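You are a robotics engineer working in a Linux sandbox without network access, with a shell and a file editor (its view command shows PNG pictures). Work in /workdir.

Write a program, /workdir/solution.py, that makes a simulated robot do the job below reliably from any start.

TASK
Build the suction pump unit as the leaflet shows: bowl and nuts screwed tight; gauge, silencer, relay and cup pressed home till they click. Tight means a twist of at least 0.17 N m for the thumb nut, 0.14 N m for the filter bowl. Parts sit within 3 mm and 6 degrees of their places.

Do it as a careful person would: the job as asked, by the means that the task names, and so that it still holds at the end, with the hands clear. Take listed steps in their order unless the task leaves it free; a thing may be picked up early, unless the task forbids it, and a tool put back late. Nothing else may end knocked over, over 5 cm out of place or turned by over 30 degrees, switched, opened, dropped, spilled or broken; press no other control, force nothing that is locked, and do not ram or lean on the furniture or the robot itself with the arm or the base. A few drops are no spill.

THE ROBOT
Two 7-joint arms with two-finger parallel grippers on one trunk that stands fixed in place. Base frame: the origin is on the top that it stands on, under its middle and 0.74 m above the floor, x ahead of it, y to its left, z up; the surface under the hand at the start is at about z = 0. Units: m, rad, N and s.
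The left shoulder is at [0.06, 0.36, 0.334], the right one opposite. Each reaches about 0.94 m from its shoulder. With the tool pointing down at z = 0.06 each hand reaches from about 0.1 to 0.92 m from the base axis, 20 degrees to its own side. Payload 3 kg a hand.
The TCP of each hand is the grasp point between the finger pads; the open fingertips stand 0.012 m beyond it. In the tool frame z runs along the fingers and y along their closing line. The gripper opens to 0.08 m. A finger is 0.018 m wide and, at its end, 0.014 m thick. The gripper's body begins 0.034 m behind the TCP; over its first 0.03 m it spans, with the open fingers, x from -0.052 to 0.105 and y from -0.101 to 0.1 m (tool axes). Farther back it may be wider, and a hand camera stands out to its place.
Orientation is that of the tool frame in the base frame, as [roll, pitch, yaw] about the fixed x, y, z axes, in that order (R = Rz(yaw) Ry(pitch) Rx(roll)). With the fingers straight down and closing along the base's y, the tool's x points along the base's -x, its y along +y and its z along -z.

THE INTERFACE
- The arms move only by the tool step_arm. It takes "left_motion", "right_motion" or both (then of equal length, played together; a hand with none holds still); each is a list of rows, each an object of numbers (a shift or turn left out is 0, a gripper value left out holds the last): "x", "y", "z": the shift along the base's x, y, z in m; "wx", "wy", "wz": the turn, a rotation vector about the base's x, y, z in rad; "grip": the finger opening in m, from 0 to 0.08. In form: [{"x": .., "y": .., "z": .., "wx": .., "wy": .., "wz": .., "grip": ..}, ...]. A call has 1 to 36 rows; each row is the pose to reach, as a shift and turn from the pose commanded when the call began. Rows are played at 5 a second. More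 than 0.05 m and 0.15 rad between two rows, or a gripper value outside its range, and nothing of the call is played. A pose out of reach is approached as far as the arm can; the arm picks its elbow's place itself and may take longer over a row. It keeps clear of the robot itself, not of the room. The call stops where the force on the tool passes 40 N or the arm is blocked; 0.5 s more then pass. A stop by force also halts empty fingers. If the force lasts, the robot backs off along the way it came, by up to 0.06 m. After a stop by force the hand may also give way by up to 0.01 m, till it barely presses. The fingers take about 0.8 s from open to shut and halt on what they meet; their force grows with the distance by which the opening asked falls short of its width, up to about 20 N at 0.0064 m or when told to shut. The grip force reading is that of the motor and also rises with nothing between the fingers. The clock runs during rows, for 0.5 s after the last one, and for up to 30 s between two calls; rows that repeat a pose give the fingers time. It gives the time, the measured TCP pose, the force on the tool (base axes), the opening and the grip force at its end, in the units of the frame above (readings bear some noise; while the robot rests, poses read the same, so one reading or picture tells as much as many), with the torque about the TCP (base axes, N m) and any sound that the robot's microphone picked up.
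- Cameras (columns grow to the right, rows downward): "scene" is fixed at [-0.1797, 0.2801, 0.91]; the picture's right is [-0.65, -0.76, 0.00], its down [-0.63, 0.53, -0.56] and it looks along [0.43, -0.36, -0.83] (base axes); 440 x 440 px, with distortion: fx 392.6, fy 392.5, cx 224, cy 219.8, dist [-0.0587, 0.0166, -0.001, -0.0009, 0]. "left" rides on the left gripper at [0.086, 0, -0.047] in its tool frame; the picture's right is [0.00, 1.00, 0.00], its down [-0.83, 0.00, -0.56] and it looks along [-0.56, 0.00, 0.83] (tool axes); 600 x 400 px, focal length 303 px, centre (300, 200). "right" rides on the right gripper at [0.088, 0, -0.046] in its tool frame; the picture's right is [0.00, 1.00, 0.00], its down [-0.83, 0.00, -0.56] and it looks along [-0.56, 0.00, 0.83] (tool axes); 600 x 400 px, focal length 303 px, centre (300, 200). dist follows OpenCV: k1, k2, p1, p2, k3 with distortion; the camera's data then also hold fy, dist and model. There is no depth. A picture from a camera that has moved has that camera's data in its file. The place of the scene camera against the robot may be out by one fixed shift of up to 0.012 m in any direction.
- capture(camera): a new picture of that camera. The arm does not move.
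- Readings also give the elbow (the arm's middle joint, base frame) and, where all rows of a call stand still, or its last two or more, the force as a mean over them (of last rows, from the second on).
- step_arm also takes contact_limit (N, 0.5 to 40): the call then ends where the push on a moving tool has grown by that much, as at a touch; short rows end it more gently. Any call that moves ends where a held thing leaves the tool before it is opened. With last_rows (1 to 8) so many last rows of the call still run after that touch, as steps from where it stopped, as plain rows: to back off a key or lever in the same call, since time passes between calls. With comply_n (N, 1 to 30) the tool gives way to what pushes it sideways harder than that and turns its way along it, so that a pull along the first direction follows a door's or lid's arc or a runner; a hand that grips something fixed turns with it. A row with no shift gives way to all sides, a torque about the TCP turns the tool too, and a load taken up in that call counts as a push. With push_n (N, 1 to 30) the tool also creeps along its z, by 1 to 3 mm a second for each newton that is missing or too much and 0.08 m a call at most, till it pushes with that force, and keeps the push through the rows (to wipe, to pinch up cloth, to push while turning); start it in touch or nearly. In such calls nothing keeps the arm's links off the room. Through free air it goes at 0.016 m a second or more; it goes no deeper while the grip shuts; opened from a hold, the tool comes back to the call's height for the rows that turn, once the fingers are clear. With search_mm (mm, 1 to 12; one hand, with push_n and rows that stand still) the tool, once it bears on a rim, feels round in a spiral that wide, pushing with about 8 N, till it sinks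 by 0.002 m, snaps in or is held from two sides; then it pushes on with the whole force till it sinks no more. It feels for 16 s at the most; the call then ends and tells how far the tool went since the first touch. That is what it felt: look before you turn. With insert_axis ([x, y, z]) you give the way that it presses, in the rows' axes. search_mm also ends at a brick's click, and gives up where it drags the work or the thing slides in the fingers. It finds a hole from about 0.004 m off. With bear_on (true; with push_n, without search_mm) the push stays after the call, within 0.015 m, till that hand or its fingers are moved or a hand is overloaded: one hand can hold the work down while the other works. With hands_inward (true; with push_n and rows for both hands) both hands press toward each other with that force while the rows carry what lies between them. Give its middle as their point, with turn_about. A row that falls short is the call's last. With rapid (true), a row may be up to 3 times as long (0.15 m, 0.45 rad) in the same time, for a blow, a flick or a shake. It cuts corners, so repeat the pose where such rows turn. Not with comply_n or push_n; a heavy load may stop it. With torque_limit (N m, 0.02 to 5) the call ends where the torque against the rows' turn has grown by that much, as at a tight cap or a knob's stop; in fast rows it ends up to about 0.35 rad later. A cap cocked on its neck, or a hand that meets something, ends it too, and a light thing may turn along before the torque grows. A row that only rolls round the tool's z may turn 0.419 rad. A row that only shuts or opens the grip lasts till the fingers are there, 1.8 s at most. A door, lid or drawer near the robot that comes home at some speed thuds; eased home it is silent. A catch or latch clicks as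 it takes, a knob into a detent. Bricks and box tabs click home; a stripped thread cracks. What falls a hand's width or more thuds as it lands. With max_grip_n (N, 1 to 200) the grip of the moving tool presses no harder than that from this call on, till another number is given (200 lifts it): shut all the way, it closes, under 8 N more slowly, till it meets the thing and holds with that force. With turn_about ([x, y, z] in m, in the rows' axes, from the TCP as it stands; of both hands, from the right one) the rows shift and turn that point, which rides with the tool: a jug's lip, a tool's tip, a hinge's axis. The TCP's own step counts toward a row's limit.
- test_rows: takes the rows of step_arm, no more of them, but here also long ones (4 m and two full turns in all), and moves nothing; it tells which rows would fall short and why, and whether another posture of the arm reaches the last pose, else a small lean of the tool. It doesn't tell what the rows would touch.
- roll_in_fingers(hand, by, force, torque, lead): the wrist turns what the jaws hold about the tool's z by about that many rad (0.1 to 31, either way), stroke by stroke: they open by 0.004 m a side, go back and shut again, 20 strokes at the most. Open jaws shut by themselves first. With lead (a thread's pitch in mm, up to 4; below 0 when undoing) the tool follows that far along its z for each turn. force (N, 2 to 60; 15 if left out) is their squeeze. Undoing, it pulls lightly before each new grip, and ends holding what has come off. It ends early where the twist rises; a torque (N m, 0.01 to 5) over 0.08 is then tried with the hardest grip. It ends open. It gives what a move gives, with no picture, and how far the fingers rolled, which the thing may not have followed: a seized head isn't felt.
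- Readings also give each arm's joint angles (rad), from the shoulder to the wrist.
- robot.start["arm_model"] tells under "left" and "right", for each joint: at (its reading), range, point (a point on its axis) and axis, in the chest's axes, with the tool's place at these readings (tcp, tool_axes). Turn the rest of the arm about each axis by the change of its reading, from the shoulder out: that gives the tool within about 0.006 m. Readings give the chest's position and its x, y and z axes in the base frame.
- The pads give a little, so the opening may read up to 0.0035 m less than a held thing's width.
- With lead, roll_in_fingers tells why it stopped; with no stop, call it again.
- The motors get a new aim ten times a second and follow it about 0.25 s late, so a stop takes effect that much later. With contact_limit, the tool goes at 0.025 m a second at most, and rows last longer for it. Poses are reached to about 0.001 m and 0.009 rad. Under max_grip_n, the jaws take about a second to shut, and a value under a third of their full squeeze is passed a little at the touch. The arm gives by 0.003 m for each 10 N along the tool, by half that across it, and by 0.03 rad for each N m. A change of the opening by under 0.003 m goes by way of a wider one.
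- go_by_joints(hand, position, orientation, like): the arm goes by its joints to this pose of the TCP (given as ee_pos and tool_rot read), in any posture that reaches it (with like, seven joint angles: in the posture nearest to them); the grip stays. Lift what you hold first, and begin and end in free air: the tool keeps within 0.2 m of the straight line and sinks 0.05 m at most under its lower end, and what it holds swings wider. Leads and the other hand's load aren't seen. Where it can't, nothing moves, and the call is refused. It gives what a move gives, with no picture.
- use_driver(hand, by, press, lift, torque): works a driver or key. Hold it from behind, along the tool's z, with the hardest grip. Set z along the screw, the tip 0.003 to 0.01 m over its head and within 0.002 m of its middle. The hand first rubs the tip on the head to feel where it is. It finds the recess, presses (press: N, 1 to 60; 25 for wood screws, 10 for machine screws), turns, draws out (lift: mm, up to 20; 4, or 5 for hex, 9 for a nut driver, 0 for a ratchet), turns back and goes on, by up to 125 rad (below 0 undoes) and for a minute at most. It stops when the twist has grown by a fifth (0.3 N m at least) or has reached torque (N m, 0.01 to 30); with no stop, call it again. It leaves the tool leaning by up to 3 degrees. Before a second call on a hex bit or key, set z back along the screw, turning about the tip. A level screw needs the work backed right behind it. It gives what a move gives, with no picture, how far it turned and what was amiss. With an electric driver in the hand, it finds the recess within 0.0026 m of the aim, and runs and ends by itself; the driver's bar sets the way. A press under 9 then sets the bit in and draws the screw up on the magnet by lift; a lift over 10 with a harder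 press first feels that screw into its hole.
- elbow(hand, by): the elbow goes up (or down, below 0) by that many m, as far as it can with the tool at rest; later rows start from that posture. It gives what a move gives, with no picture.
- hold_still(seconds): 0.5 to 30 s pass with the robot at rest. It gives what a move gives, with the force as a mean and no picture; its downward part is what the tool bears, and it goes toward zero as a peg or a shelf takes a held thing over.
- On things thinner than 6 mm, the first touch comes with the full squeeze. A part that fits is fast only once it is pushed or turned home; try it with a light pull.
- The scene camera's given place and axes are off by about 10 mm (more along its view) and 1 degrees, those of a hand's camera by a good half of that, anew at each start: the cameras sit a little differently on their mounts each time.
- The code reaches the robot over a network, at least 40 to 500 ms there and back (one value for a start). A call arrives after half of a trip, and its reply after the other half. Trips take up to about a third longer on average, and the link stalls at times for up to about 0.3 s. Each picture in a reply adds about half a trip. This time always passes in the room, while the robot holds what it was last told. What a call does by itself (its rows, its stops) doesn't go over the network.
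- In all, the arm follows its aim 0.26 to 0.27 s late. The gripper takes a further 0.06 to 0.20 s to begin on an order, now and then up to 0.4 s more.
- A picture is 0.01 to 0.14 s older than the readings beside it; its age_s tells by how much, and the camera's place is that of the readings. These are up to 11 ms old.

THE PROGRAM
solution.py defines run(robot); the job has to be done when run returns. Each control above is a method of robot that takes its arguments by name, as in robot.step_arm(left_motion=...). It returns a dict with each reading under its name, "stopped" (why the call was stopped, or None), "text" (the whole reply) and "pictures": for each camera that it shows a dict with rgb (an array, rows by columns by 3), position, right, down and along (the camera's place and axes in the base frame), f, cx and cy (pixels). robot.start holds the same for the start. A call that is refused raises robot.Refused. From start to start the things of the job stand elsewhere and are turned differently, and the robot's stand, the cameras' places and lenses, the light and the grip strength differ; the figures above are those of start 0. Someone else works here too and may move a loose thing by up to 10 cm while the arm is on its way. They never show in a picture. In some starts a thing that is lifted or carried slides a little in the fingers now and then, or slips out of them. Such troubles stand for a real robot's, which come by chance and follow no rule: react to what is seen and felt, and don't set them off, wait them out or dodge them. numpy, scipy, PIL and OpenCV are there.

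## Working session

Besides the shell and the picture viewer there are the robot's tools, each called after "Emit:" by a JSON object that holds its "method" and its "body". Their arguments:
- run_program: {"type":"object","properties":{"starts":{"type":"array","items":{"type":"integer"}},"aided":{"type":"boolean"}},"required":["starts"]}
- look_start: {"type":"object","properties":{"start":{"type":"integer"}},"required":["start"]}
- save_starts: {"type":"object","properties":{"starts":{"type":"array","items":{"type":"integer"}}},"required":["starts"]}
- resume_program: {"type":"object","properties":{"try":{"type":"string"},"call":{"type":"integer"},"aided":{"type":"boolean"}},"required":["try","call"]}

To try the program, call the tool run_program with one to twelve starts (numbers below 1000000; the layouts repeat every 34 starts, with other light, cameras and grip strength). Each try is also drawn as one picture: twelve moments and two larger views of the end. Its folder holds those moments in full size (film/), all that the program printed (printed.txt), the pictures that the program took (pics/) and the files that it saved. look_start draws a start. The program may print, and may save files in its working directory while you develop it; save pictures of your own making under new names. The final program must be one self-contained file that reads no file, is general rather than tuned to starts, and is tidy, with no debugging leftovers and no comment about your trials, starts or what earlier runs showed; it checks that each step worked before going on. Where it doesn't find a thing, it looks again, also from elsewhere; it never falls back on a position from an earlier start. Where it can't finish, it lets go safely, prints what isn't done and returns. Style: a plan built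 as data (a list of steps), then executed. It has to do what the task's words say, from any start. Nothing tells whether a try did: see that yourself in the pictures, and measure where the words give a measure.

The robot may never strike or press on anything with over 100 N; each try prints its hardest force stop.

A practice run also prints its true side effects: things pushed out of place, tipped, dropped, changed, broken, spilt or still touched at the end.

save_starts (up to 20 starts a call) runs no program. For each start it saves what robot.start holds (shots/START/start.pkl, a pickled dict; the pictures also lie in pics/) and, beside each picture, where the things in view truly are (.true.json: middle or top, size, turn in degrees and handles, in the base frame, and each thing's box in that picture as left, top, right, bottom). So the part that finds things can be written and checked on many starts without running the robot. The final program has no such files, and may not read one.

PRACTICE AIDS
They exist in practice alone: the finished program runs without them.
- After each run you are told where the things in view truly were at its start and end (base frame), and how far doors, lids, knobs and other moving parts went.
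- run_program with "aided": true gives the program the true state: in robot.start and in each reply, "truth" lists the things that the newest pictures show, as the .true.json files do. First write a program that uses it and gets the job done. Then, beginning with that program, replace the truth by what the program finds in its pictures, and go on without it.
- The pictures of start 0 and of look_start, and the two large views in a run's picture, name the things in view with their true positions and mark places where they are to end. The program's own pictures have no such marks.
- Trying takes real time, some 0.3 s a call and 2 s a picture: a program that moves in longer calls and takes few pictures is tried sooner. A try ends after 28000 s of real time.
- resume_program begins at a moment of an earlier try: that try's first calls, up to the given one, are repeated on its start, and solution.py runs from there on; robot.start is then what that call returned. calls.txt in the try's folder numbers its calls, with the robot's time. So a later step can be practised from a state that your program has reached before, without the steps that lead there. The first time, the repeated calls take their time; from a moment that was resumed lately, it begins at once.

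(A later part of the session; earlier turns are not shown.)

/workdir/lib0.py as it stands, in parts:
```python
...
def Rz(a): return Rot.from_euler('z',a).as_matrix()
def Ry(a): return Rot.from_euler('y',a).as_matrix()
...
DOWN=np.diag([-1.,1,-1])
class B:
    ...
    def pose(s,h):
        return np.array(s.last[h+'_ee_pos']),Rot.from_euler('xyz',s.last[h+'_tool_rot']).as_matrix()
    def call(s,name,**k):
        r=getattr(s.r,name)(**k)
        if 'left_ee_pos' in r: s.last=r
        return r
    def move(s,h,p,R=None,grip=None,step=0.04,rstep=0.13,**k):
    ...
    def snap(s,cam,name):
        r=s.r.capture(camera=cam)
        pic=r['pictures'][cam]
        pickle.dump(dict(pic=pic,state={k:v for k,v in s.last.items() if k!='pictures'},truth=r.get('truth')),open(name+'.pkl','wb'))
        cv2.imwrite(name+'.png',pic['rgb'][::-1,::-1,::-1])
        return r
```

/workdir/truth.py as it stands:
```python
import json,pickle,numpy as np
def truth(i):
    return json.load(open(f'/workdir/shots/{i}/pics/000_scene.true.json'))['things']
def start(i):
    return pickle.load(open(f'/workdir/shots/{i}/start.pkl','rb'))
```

View /workdir/pics/a.png

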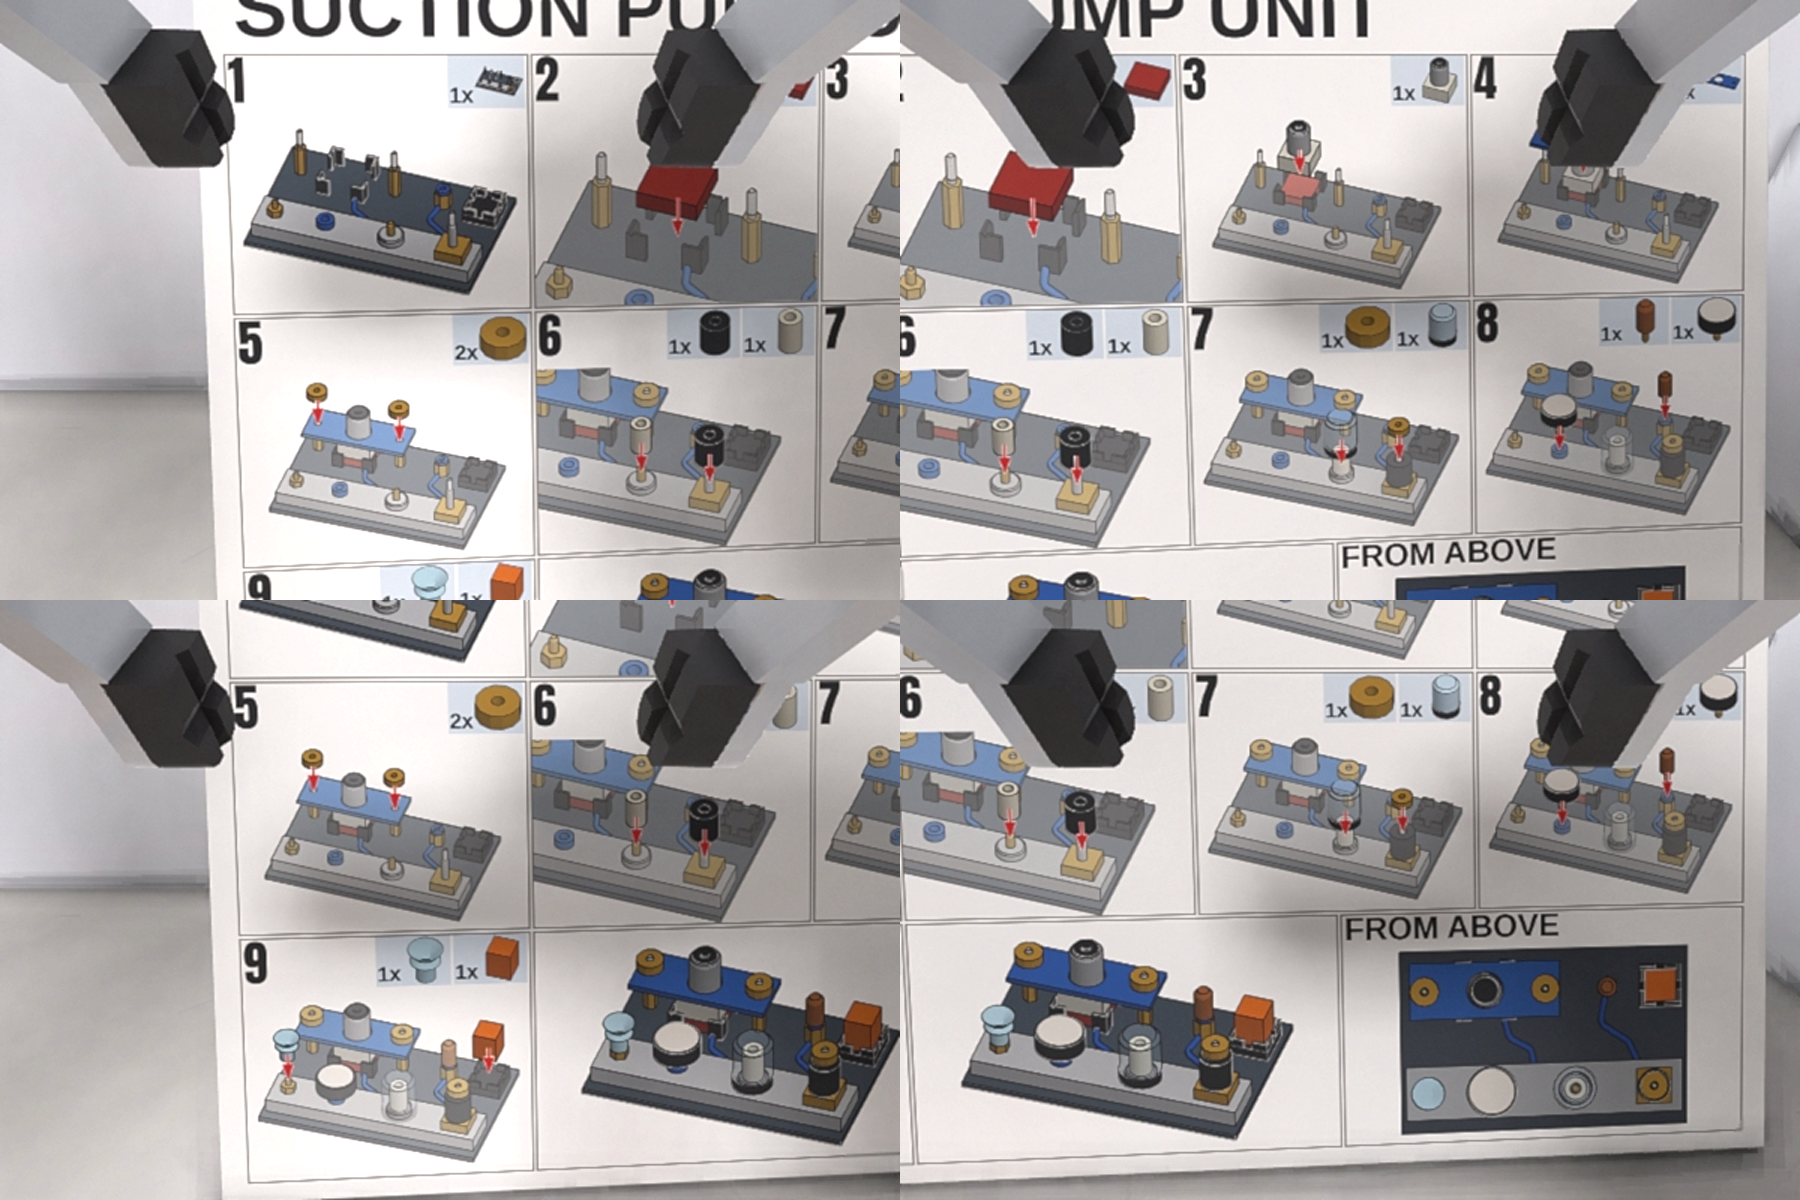

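View /workdir/pics/b.png

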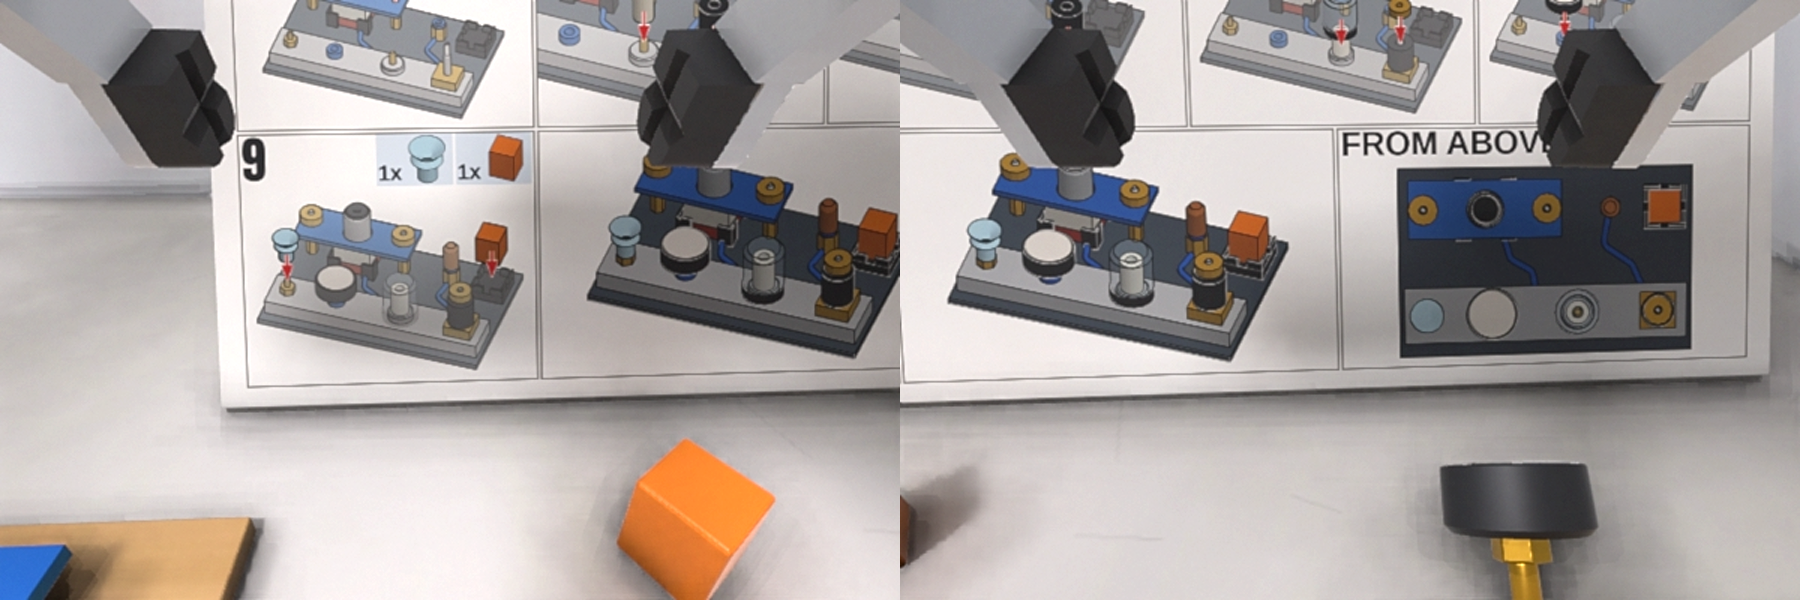

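```bash
cd /workdir; cat >> lib0.py <<'E'
CAM=np.array([0.087,0,-0.0465]); ALONG=np.array([-0.563,0,0.8266])
def view_pose(target,dist,yaw,tilt):
    # tilt: camera's angle from straight down, towards heading yaw
    R=Rz(yaw)@Ry(-(tilt-0.598))@DOWN
    c=np.array(target)-R@ALONG*dist
    return c-R@CAM,R
E
cat lib0.py > solution.py; cat >> solution.py <<'E'
def run(robot):
    b=B(robot)
    T={}
    for t in robot.start['truth']: T.setdefault(t['name'],t)
    b.move('left',[0.35,0.4,0.35],DOWN)
    c=np.array(T['pump chassis']['centre']); c[2]=0.02
    b.move('right',[0.35,-0.2,0.33],DOWN)
    k=0
    for off,dist,yaw,tilt in [((0,0),0.25,0,0.1),((0,0),0.22,0,0.6),((0,0),0.22,1.57,0.6),((0,0),0.22,-1.57,0.6),
         ((0,-0.06),0.2,0,0.6),((0,0.06),0.2,0,0.6),((0.02,-0.06),0.19,1.0,0.8),((0.02,0.05),0.19,1.0,0.8),((0.02,-0.06),0.19,-1.0,0.8),((0.02,0.05),0.19,-1.0,0.8),((0,-0.06),0.2,0,0.1),((0,0.06),0.2,0,0.1)]:
        p,R=view_pose(c+np.r_[off,0],dist,yaw,tilt)
        p[2]=max(p[2],0.11)
        b.move('right',p,R); b.snap('right',f'ch_{k:02d}'); k+=1
    for n in ['filter element','valve coil','filter bowl','vacuum gauge','bronze silencer','relay','suction cup']:
        c=np.array(T[n]['centre'])
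        yaw=-1.57 if n=='filter bowl' else 0
        if n=='bronze silencer': yaw=-1.57
        b.move('right',np.r_[b.pose('right')[0][:2],0.2])
        p,R=view_pose(c,0.15,yaw,0.6)
        b.move('right',np.r_[p[:2],0.2],R);b.move('right',p,R); b.snap('right','p_'+n.replace(' ','_'))
    b.move('right',np.r_[b.pose('right')[0][:2],0.25])
    b.move('right',[0.35,-0.4,0.3],DOWN)
    for n in ['rubber pad','vacuum pump','clamp plate','thumb nut']:
        c=np.array(T[n]['centre'])
        yaw=-1.57 if c[0]<0.2 else 0
        b.move('left',np.r_[b.pose('left')[0][:2],0.2])
        p,R=view_pose(c,0.16,yaw,0.6)
        b.move('left',np.r_[p[:2],0.2],R);b.move('left',p,R); b.snap('left','p_'+n.replace(' ','_'))
    b.snap('scene','scene')
E
```

```text
(no output)
```

Emit:
{"method": "run_program", "body": {"starts": [0], "aided": true}}

```text
start 0: the program ran to its end; ended at 80 s after 73 calls; force stops 1, the hardest at 40 N; side effects: pressed on wallx- with the arm or base; picture: runs/005_start0/film.png
truly, at the start (base frame, m): pump chassis middle [0.261, -0.126, 0.041], turned -86.0 degrees; rubber pad middle [0.021, 0.151, 0.006], turned 150.0 degrees; vacuum pump middle [0.106, 0.16, 0.03], turned -146.0 degrees; clamp plate middle [0.385, 0.128, 0.023], turned -88.0 degrees; filter element middle [0.366, -0.443, 0.009], turned -2.0 degrees; valve coil middle [0.292, -0.369, 0.023], turned 57.0 degrees; thumb nut middle [0.325, 0.113, 0.015], turned -98.0 degrees; thumb nut middle [0.28, 0.083, 0.015], turned 155.0 degrees; thumb nut middle [0.256, 0.277, 0.007], turned -77.0 degrees; filter bowl middle [0.109, -0.144, 0.024], turned -139.0 degrees; vacuum gauge middle [0.418, -0.301, 0.014], turned -41.0 degrees; bronze silencer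 middle [0.168, -0.449, 0.008], turned 123.0 degrees; relay middle [0.422, -0.102, 0.016], turned 37.0 degrees; suction cup middle [0.387, -0.497, 0.014], turned -135.0 degrees; leaflet middle [0.596, -0.185, 0.154], turned -88.0 degrees; small parts board middle [0.285, -0.345, 0.014], turned -90.0 degrees
truly, at the end (base frame, m): pump chassis middle [0.261, -0.126, 0.041], turned -86.0 degrees; rubber pad middle [0.021, 0.151, 0.006], turned 150.0 degrees; vacuum pump middle [0.106, 0.16, 0.03], turned -146.0 degrees; clamp plate middle [0.385, 0.128, 0.023], turned -88.0 degrees; filter element middle [0.366, -0.443, 0.009], turned -2.0 degrees; valve coil middle [0.292, -0.369, 0.023], turned 57.0 degrees; thumb nut middle [0.325, 0.113, 0.015], turned -98.0 degrees; thumb nut middle [0.28, 0.083, 0.015], turned 155.0 degrees; filter bowl middle [0.109, -0.144, 0.024], turned -139.0 degrees; vacuum gauge middle [0.418, -0.301, 0.014], turned -41.0 degrees; bronze silencer middle [0.168, -0.449, 0.008], turned 123.0 degrees; relay middle [0.422, -0.102, 0.016], turned 37.0 degrees; suction cup middle [0.387, -0.497, 0.014], turned -135.0 degrees; large parts board middle [0.3, 0.125, 0.01], turned -88.0 degrees; small parts board middle [0.285, -0.345, 0.014], turned -90.0 degrees; leaflet middle [0.596, -0.185, 0.154], turned -88.0 degrees
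e measured one
STOP stopped in row 1 (right hand): the arm was blocked (upper arm on something outside); the commanded pose is now the measured one
STOP stopped in row 2 (right hand): the arm was blocked (upper arm on something outside); the commanded pose is now the measured one
STOP stopped in row 2 (right hand): the arm was blocked (upper arm on something outside); the commanded pose is now the measured one
STOP stopped in row 2 (right hand): the arm was blocked (upper arm on something outside); the commanded pose is now the measured one
STOP stopped in row 2 (right hand): the arm was blocked (upper arm on something outside); the commanded pose is now the measured one
STOP stopped in row 1 (right hand): the arm was blocked (upper arm on something outside); the commanded pose is now the measured one
STOP stopped in row 1 (right hand): the arm was blocked (upper arm on something outside); the commanded pose is now the measured one
STOP stopped in row 1 (right hand): the arm was blocked (upper arm on something outside); the commanded pose is now the measured one
STOP stopped in row 1 (right hand): the arm was blocked (upper arm on something outside); the commanded pose is now the measured one
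STOP stopped in row 2 (right hand): the arm was blocked (upper arm on something outside); the commanded pose is now the measured one
STOP stopped in row 1 (right hand): the arm was blocked (upper arm on something outside); the commanded pose is now the measured one
STOP stopped in row 1 (right hand): the arm was blocked (upper arm on something outside); the commanded pose is now the measured one
STOP stopped in row 1 (right hand): the arm was blocked; the commanded pose is now the measured one
STOP stopped in row 1 (right hand): the arm was blocked (upper arm on something outside); the commanded pose is now the measured one
STOP stopped in row 1 (right hand): the arm was blocked (upper arm on something outside); the commanded pose is now the measured one
STOP stopped in row 1 (right hand): the arm was blocked; the commanded pose is now the measured one
STOP stopped in row 2 (right hand): the force on the tool passed its limit at 40 N (the readings are from after the stop); the commanded pose is now the measured one
STOP stopped in row 2 (right hand): the arm was blocked (upper arm on something outside); the commanded pose is now the measured one
STOP stopped in row 2 (right hand): the arm was blocked (hand on the other arm); the commanded pose is now the measured one
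```

```bash
cd /workdir/runs/005_start0; head -8 printed.txt; python - <<'E'
import cv2,numpy as np,pickle,glob
for f in sorted(glob.glob('ch*.pkl'))+sorted(glob.glob('p_*.pkl')):
    s=pickle.load(open(f,'rb'))['state']; print(f,s['right_ee_pos'],s['right_tool_rot'],s['right_joint angles'],s['right_elbow'])
g=lambda n: cv2.convertScaleAbs(cv2.imread(n+'.png'),alpha=1.3)
im=np.vstack([np.hstack([g(f'ch_{3*j+i:02d}') for i in range(3)]) for j in range(4)])
cv2.imwrite('/workdir/pics/a.png',im)
E
```

```text
STOP stopped in row 5 (right hand): the arm was blocked (forearm on something outside); the commanded pose is now the measured one
STOP stopped in row 3 (right hand): the arm was blocked; the commanded pose is now the measured one
STOP stopped in row 2 (right hand): the arm was blocked (forearm on something outside); the commanded pose is now the measured one
STOP stopped in row 2 (right hand): the arm was blocked; the commanded pose is now the measured one
STOP stopped in row 2 (right hand): the arm was blocked (forearm on something outside); the commanded pose is now the measured one
STOP stopped in row 3 (right hand): the arm was blocked (upper arm on something outside); the commanded pose is now the measured one
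STOP stopped in row 1 (right hand): the arm was blocked (upper arm on something outside); the commanded pose is now the measured one
STOP stopped in row 2 (right hand): the arm was blocked (upper arm on something outside); the commanded pose is now the measured one
ch_00.pkl [0.2904, -0.1245, 0.1867] [-3.138, -0.497, -3.14] [0.347, -0.183, 0.311, 2.653, 0.384, 1.11, 0.389] [0.0699, -0.3304, 0.6581]
ch_01.pkl [0.225, -0.1258, 0.1557] [3.138, -0.005, 3.137] [0.311, -0.597, 0.874, 3.026, 0.77, 0.677, 0.45] [-0.0851, -0.3412, 0.6262]
ch_02.pkl [0.2613, -0.1627, 0.1549] [3.138, 0.007, -1.566] [0.068, -0.661, 0.963, 3.03, 0.867, 0.733, -1.377] [-0.1045, -0.3062, 0.6123]
ch_03.pkl [0.2615, -0.0897, 0.1553] [-3.138, -0.001, 1.572] [1.234, -0.288, -0.358, 2.916, -0.201, 0.506, -3.648] [0.0849, -0.3842, 0.6564]
ch_04.pkl [0.2555, -0.0974, 0.1517] [3.14, 0.009, 1.897] [1.716, -0.429, -0.942, 2.913, -0.658, 0.597, -3.651] [0.1374, -0.4399, 0.6423]
ch_05.pkl [0.2554, -0.0958, 0.1501] [3.138, 0.011, 2.0] [1.854, -0.497, -1.103, 2.894, -0.799, 0.653, -3.651] [0.1632, -0.4528, 0.6316]
ch_06.pkl [0.2556, -0.0969, 0.1491] [3.138, 0.019, 2.005] [1.859, -0.497, -1.107, 2.894, -0.812, 0.66, -3.646] [0.1629, -0.4537, 0.6297]
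ch_07.pkl [0.2556, -0.098, 0.1483] [3.138, 0.025, 2.014] [1.866, -0.499, -1.115, 2.892, -0.82, 0.667, -3.649] [0.1648, -0.4551, 0.627]
ch_08.pkl [0.2562, -0.1002, 0.1465] [3.138, 0.037, 2.021] [1.868, -0.497, -1.119, 2.892, -0.831, 0.674, -3.648] [0.1669, -0.4507, 0.6271]
ch_09.pkl [0.2571, -0.0405, 0.1242] [-3.138, 0.203, 2.145] [2.519, -0.267, -1.532, 2.693, -0.744, 0.696, -3.651] [0.1742, -0.3414, 0.6406]
ch_10.pkl [0.2645, -0.0675, 0.1259] [-3.091, 0.112, 2.323] [2.37, -0.801, -1.541, 2.71, -1.175, 1.019, -3.648] [0.2792, -0.4554, 0.5537]
ch_11.pkl [0.2653, -0.0557, 0.1257] [-3.091, 0.113, 2.325] [2.426, -0.798, -1.564, 2.679, -1.166, 1.023, -3.637] [0.2825, -0.4478, 0.5549]
p_bronze_silencer.pkl [0.2527, -0.0407, 0.1635] [-3.096, 0.171, 2.388] [2.457, -0.932, -1.433, 2.642, -1.166, 1.253, -3.618] [0.3028, -0.4506, 0.5309]
p_clamp_plate.pkl [0.261, -0.0373, 0.253] [-3.089, 0.166, 2.533] [2.62, -1.581, -1.189, 2.525, -1.295, 1.967, -3.643] [0.3732, -0.4523, 0.3612]
p_filter_bowl.pkl [0.2566, -0.0413, 0.1592] [-3.096, 0.167, 2.37] [2.459, -0.934, -1.452, 2.637, -1.175, 1.246, -3.608] [0.3009, -0.4512, 0.5307]
p_filter_element.pkl [0.2668, -0.0391, 0.135] [-3.095, 0.155, 2.377] [2.503, -0.906, -1.553, 2.621, -1.222, 1.173, -3.622] [0.3085, -0.4402, 0.5323]
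p_relay.pkl [0.2594, -0.0331, 0.1619] [-3.093, 0.178, 2.438] [2.508, -1.033, -1.461, 2.608, -1.236, 1.346, -3.637] [0.3248, -0.451, 0.5022]
p_rubber_pad.pkl [0.2611, -0.0374, 0.253] [-3.089, 0.166, 2.531] [2.618, -1.581, -1.189, 2.525, -1.295, 1.967, -3.643] [0.3707, -0.4512, 0.3592]
p_suction_cup.pkl [0.2618, -0.0147, 0.1625] [-3.089, 0.187, 2.48] [2.597, -1.148, -1.48, 2.545, -1.299, 1.463, -3.636] [0.3441, -0.4385, 0.4719]
p_thumb_nut.pkl [0.2515, -0.0385, 0.2522] [-3.107, 0.174, 2.558] [2.662, -1.681, -1.169, 2.552, -1.346, 2.054, -3.625] [0.376, -0.4389, 0.3299]
p_vacuum_gauge.pkl [0.2548, -0.0408, 0.1613] [-3.096, 0.169, 2.382] [2.459, -0.932, -1.442, 2.641, -1.171, 1.25, -3.616] [0.3035, -0.4533, 0.5316]
p_vacuum_pump.pkl [0.2609, -0.0373, 0.253] [-3.089, 0.166, 2.531] [2.62, -1.581, -1.189, 2.525, -1.295, 1.967, -3.643] [0.3707, -0.4512, 0.3592]
p_valve_coil.pkl [0.265, -0.0406, 0.1579] [-3.095, 0.169, 2.388] [2.459, -0.934, -1.464, 2.625, -1.185, 1.246, -3.639] [0.3029, -0.4532, 0.528]
```

View /workdir/pics/a.png

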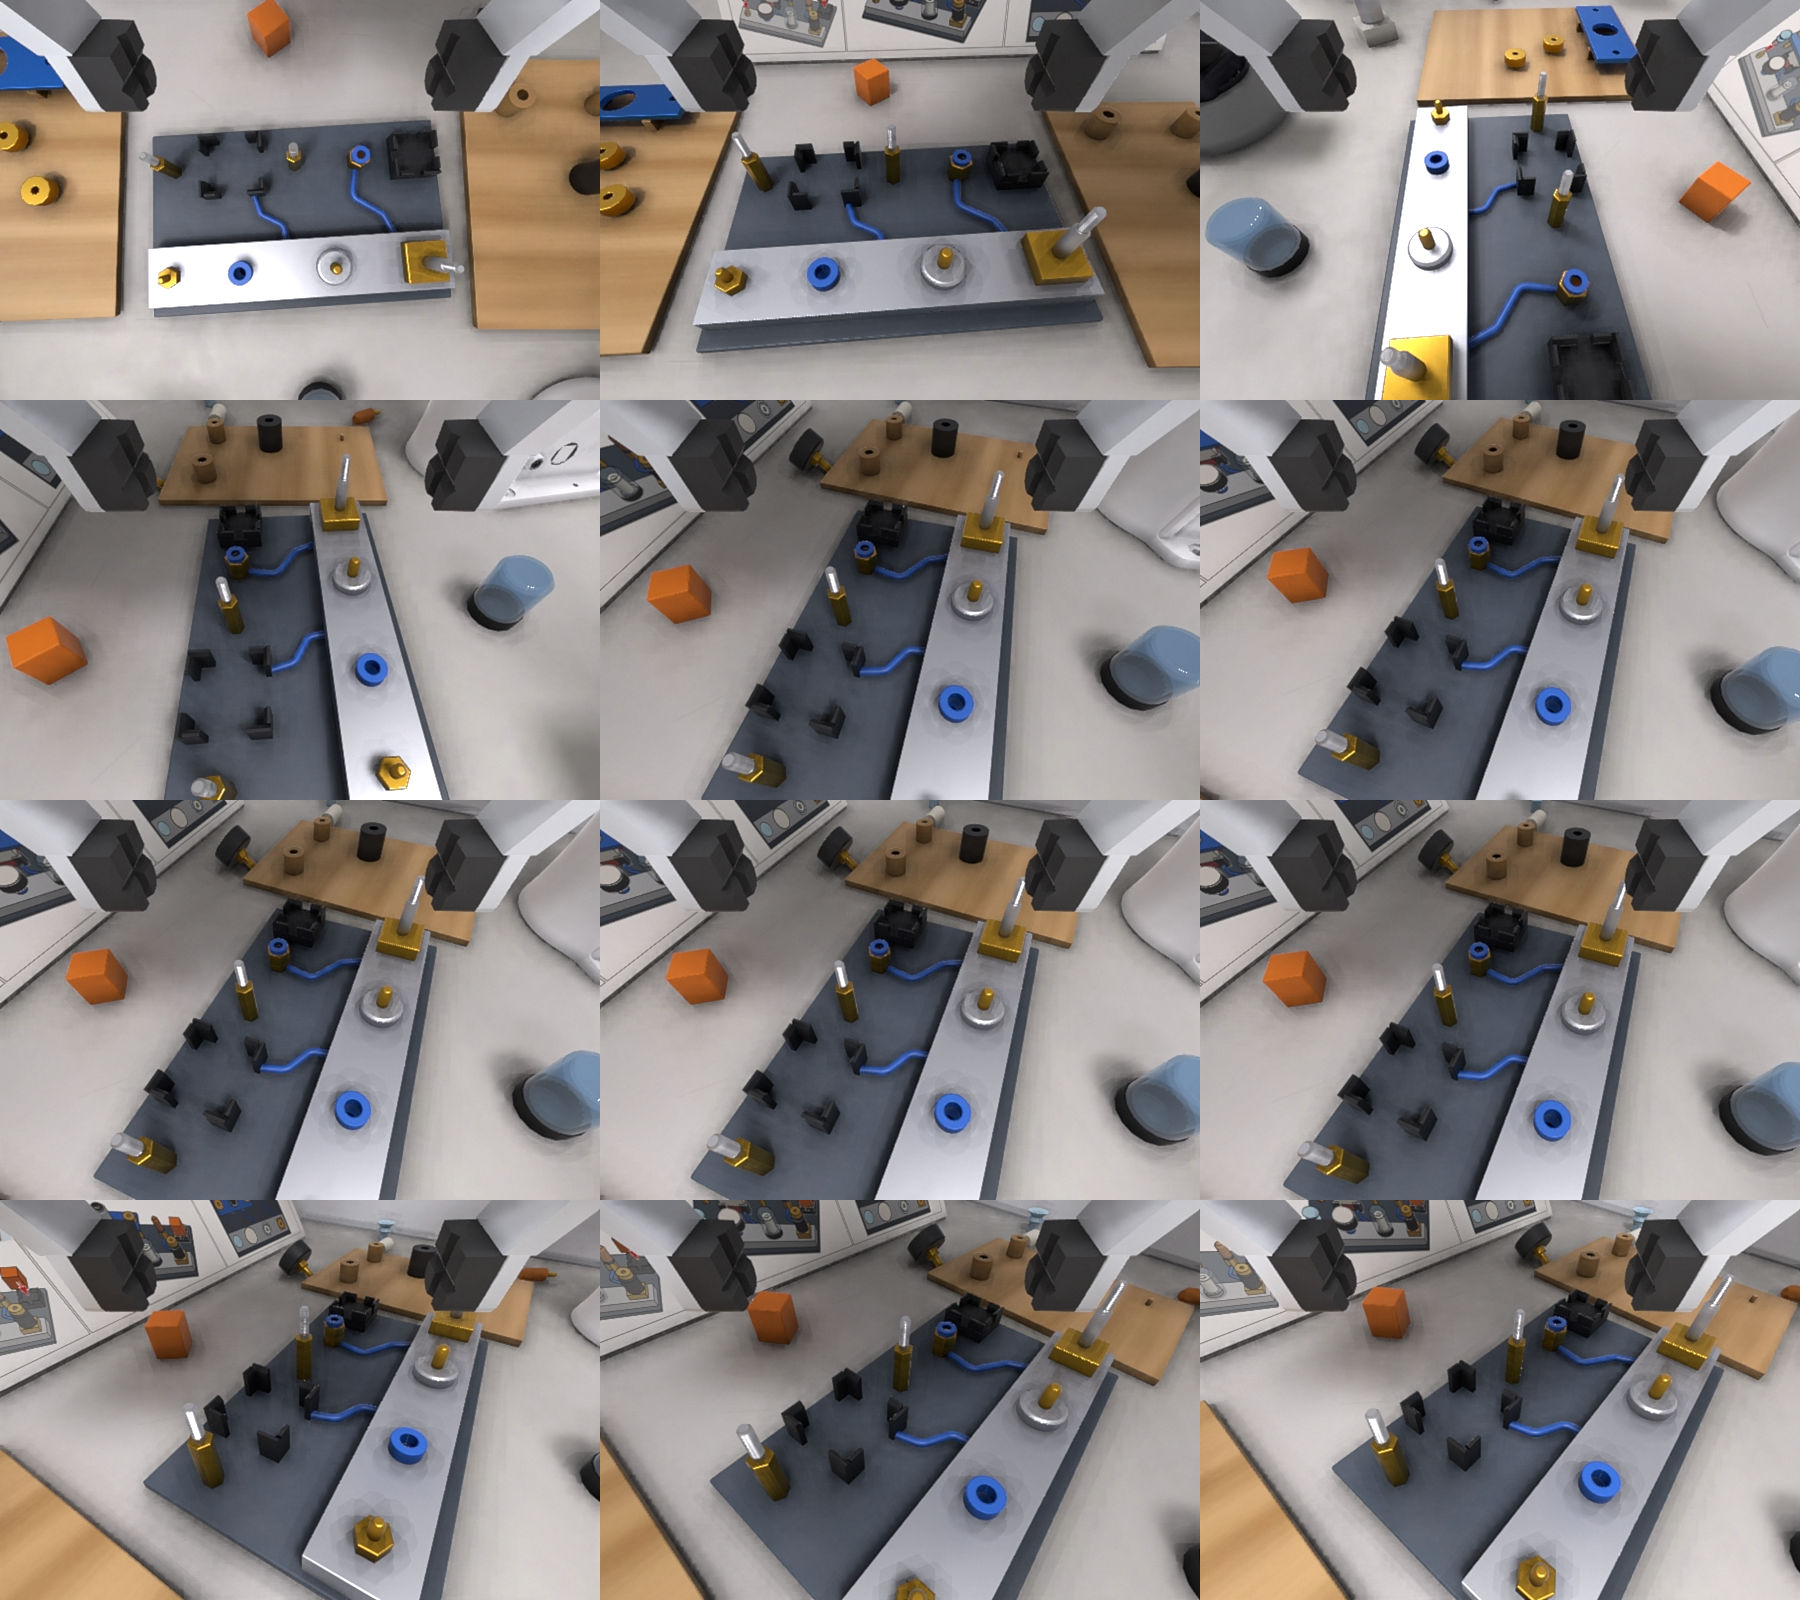

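```bash
cd /workdir; python - <<'E'
from truth import *
import cv2
col={'rubber pad':(0,0,220),'vacuum pump':(120,120,120),'clamp plate':(220,80,0),'filter element':(200,200,200),'valve coil':(0,0,0),'thumb nut':(0,170,220),'filter bowl':(230,170,100),'vacuum gauge':(120,0,120),'bronze silencer':(20,70,140),'relay':(0,120,255),'suction cup':(255,255,0)}
tiles=[]
for i in range(34):
    im=np.full((230,450,3),255,np.uint8); S=300
    P=lambda x,y:(int((0.48-y)*S),int((0.66-x)*S))
    T={}
    for c in ('scene','left','right'):
        for t in json.load(open(f'shots/{i}/pics/000_{c}.true.json'))['things']: T[(t['name'],tuple(t['centre']))]=t
    for y in (.36,-.36): cv2.circle(im,P(.06,y),int(.09*S),(180,180,180),1)
    cv2.circle(im,P(0.0,0),int(.055*S),(80,80,80),1)
    for t in T.values():
        c=t['centre'];s=t['size'];a=np.radians(t['yaw'])
        if t['name'] in col and t['name']!='clamp plate':
            cv2.circle(im,P(*c[:2]),int(s[0]/2*S)+1,col[t['name']],-1)
            if t['tilt']>5: cv2.putText(im,str(t['tilt']),P(c[0],c[1]-0.02),0,0.35,(0,150,0))
        else:
            R=np.array([[np.cos(a),-np.sin(a)],[np.sin(a),np.cos(a)]])
            q=[P(*(np.array(c[:2])+R@(np.array(k)*s[:2]/2))) for k in [(1,1),(1,-1),(-1,-1),(-1,1)]]
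            cv2.polylines(im,[np.array(q)],True,col.get(t['name'],(0,0,0) if 'chassis' in t['name'] else (100,160,200)),1)
    cv2.putText(im,str(i),(5,15),0,0.5,(0,0,0)); cv2.rectangle(im,(0,0),(449,229),(0,0,0))
    tiles.append(im)
tiles+= [tiles[0]*0]*2
cv2.imwrite('pics/a.png',np.vstack([np.hstack(tiles[4*j:4*j+4]) for j in range(9)]))
for i in (0,1,2,3,9):
    s=start(i); print(i,s['left_ee_pos'],s['right_ee_pos'],s['pictures']['scene']['position'],s['pictures']['left']['f'],s['pictures']['right']['f'],s['pictures']['left']['rgb'].shape, s['pictures']['left'].keys())
print(set((start(i)['pictures']['left']['f'],start(i)['pictures']['left']['rgb'].shape,start(i)['pictures']['scene']['rgb'].shape, 'dist' in start(i)['pictures']['left']) for i in range(36)))
E
```

```text
0 [0.4929, 0.16, 0.3524] [0.525, -0.2667, 0.3075] [-0.1797  0.2801  0.91  ] 302.7 302.7 (400, 600, 3) dict_keys(['position', 'right', 'down', 'along', 'f', 'cx', 'cy', 'age_s', 'rgb'])
1 [0.4847, 0.0204, 0.3498] [0.5732, -0.3603, 0.2408] [-0.0438 -0.0414  0.995 ] 302.7 302.7 (400, 600, 3) dict_keys(['position', 'right', 'down', 'along', 'f', 'cx', 'cy', 'age_s', 'rgb'])
2 [0.5379, 0.1029, 0.3452] [0.5695, -0.3606, 0.299] [0.0603 0.0573 1.0451] 302.7 302.7 (400, 600, 3) dict_keys(['position', 'right', 'down', 'along', 'f', 'cx', 'cy', 'age_s', 'rgb'])
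3 [0.5753, -0.0249, 0.3062] [0.4311, -0.5154, 0.3331] [ 0.0712 -0.015   1.029 ] 302.7 302.7 (400, 600, 3) dict_keys(['position', 'right', 'down', 'along', 'f', 'cx', 'cy', 'age_s', 'rgb'])
9 [0.4846, -0.0245, 0.2975] [0.471, -0.4791, 0.2959] [-0.2933  0.4641  0.3599] 302.7 302.7 (400, 600, 3) dict_keys(['position', 'right', 'down', 'along', 'f', 'cx', 'cy', 'age_s', 'rgb'])
{(302.7, (400, 600, 3), (440, 440, 3), False)}
```

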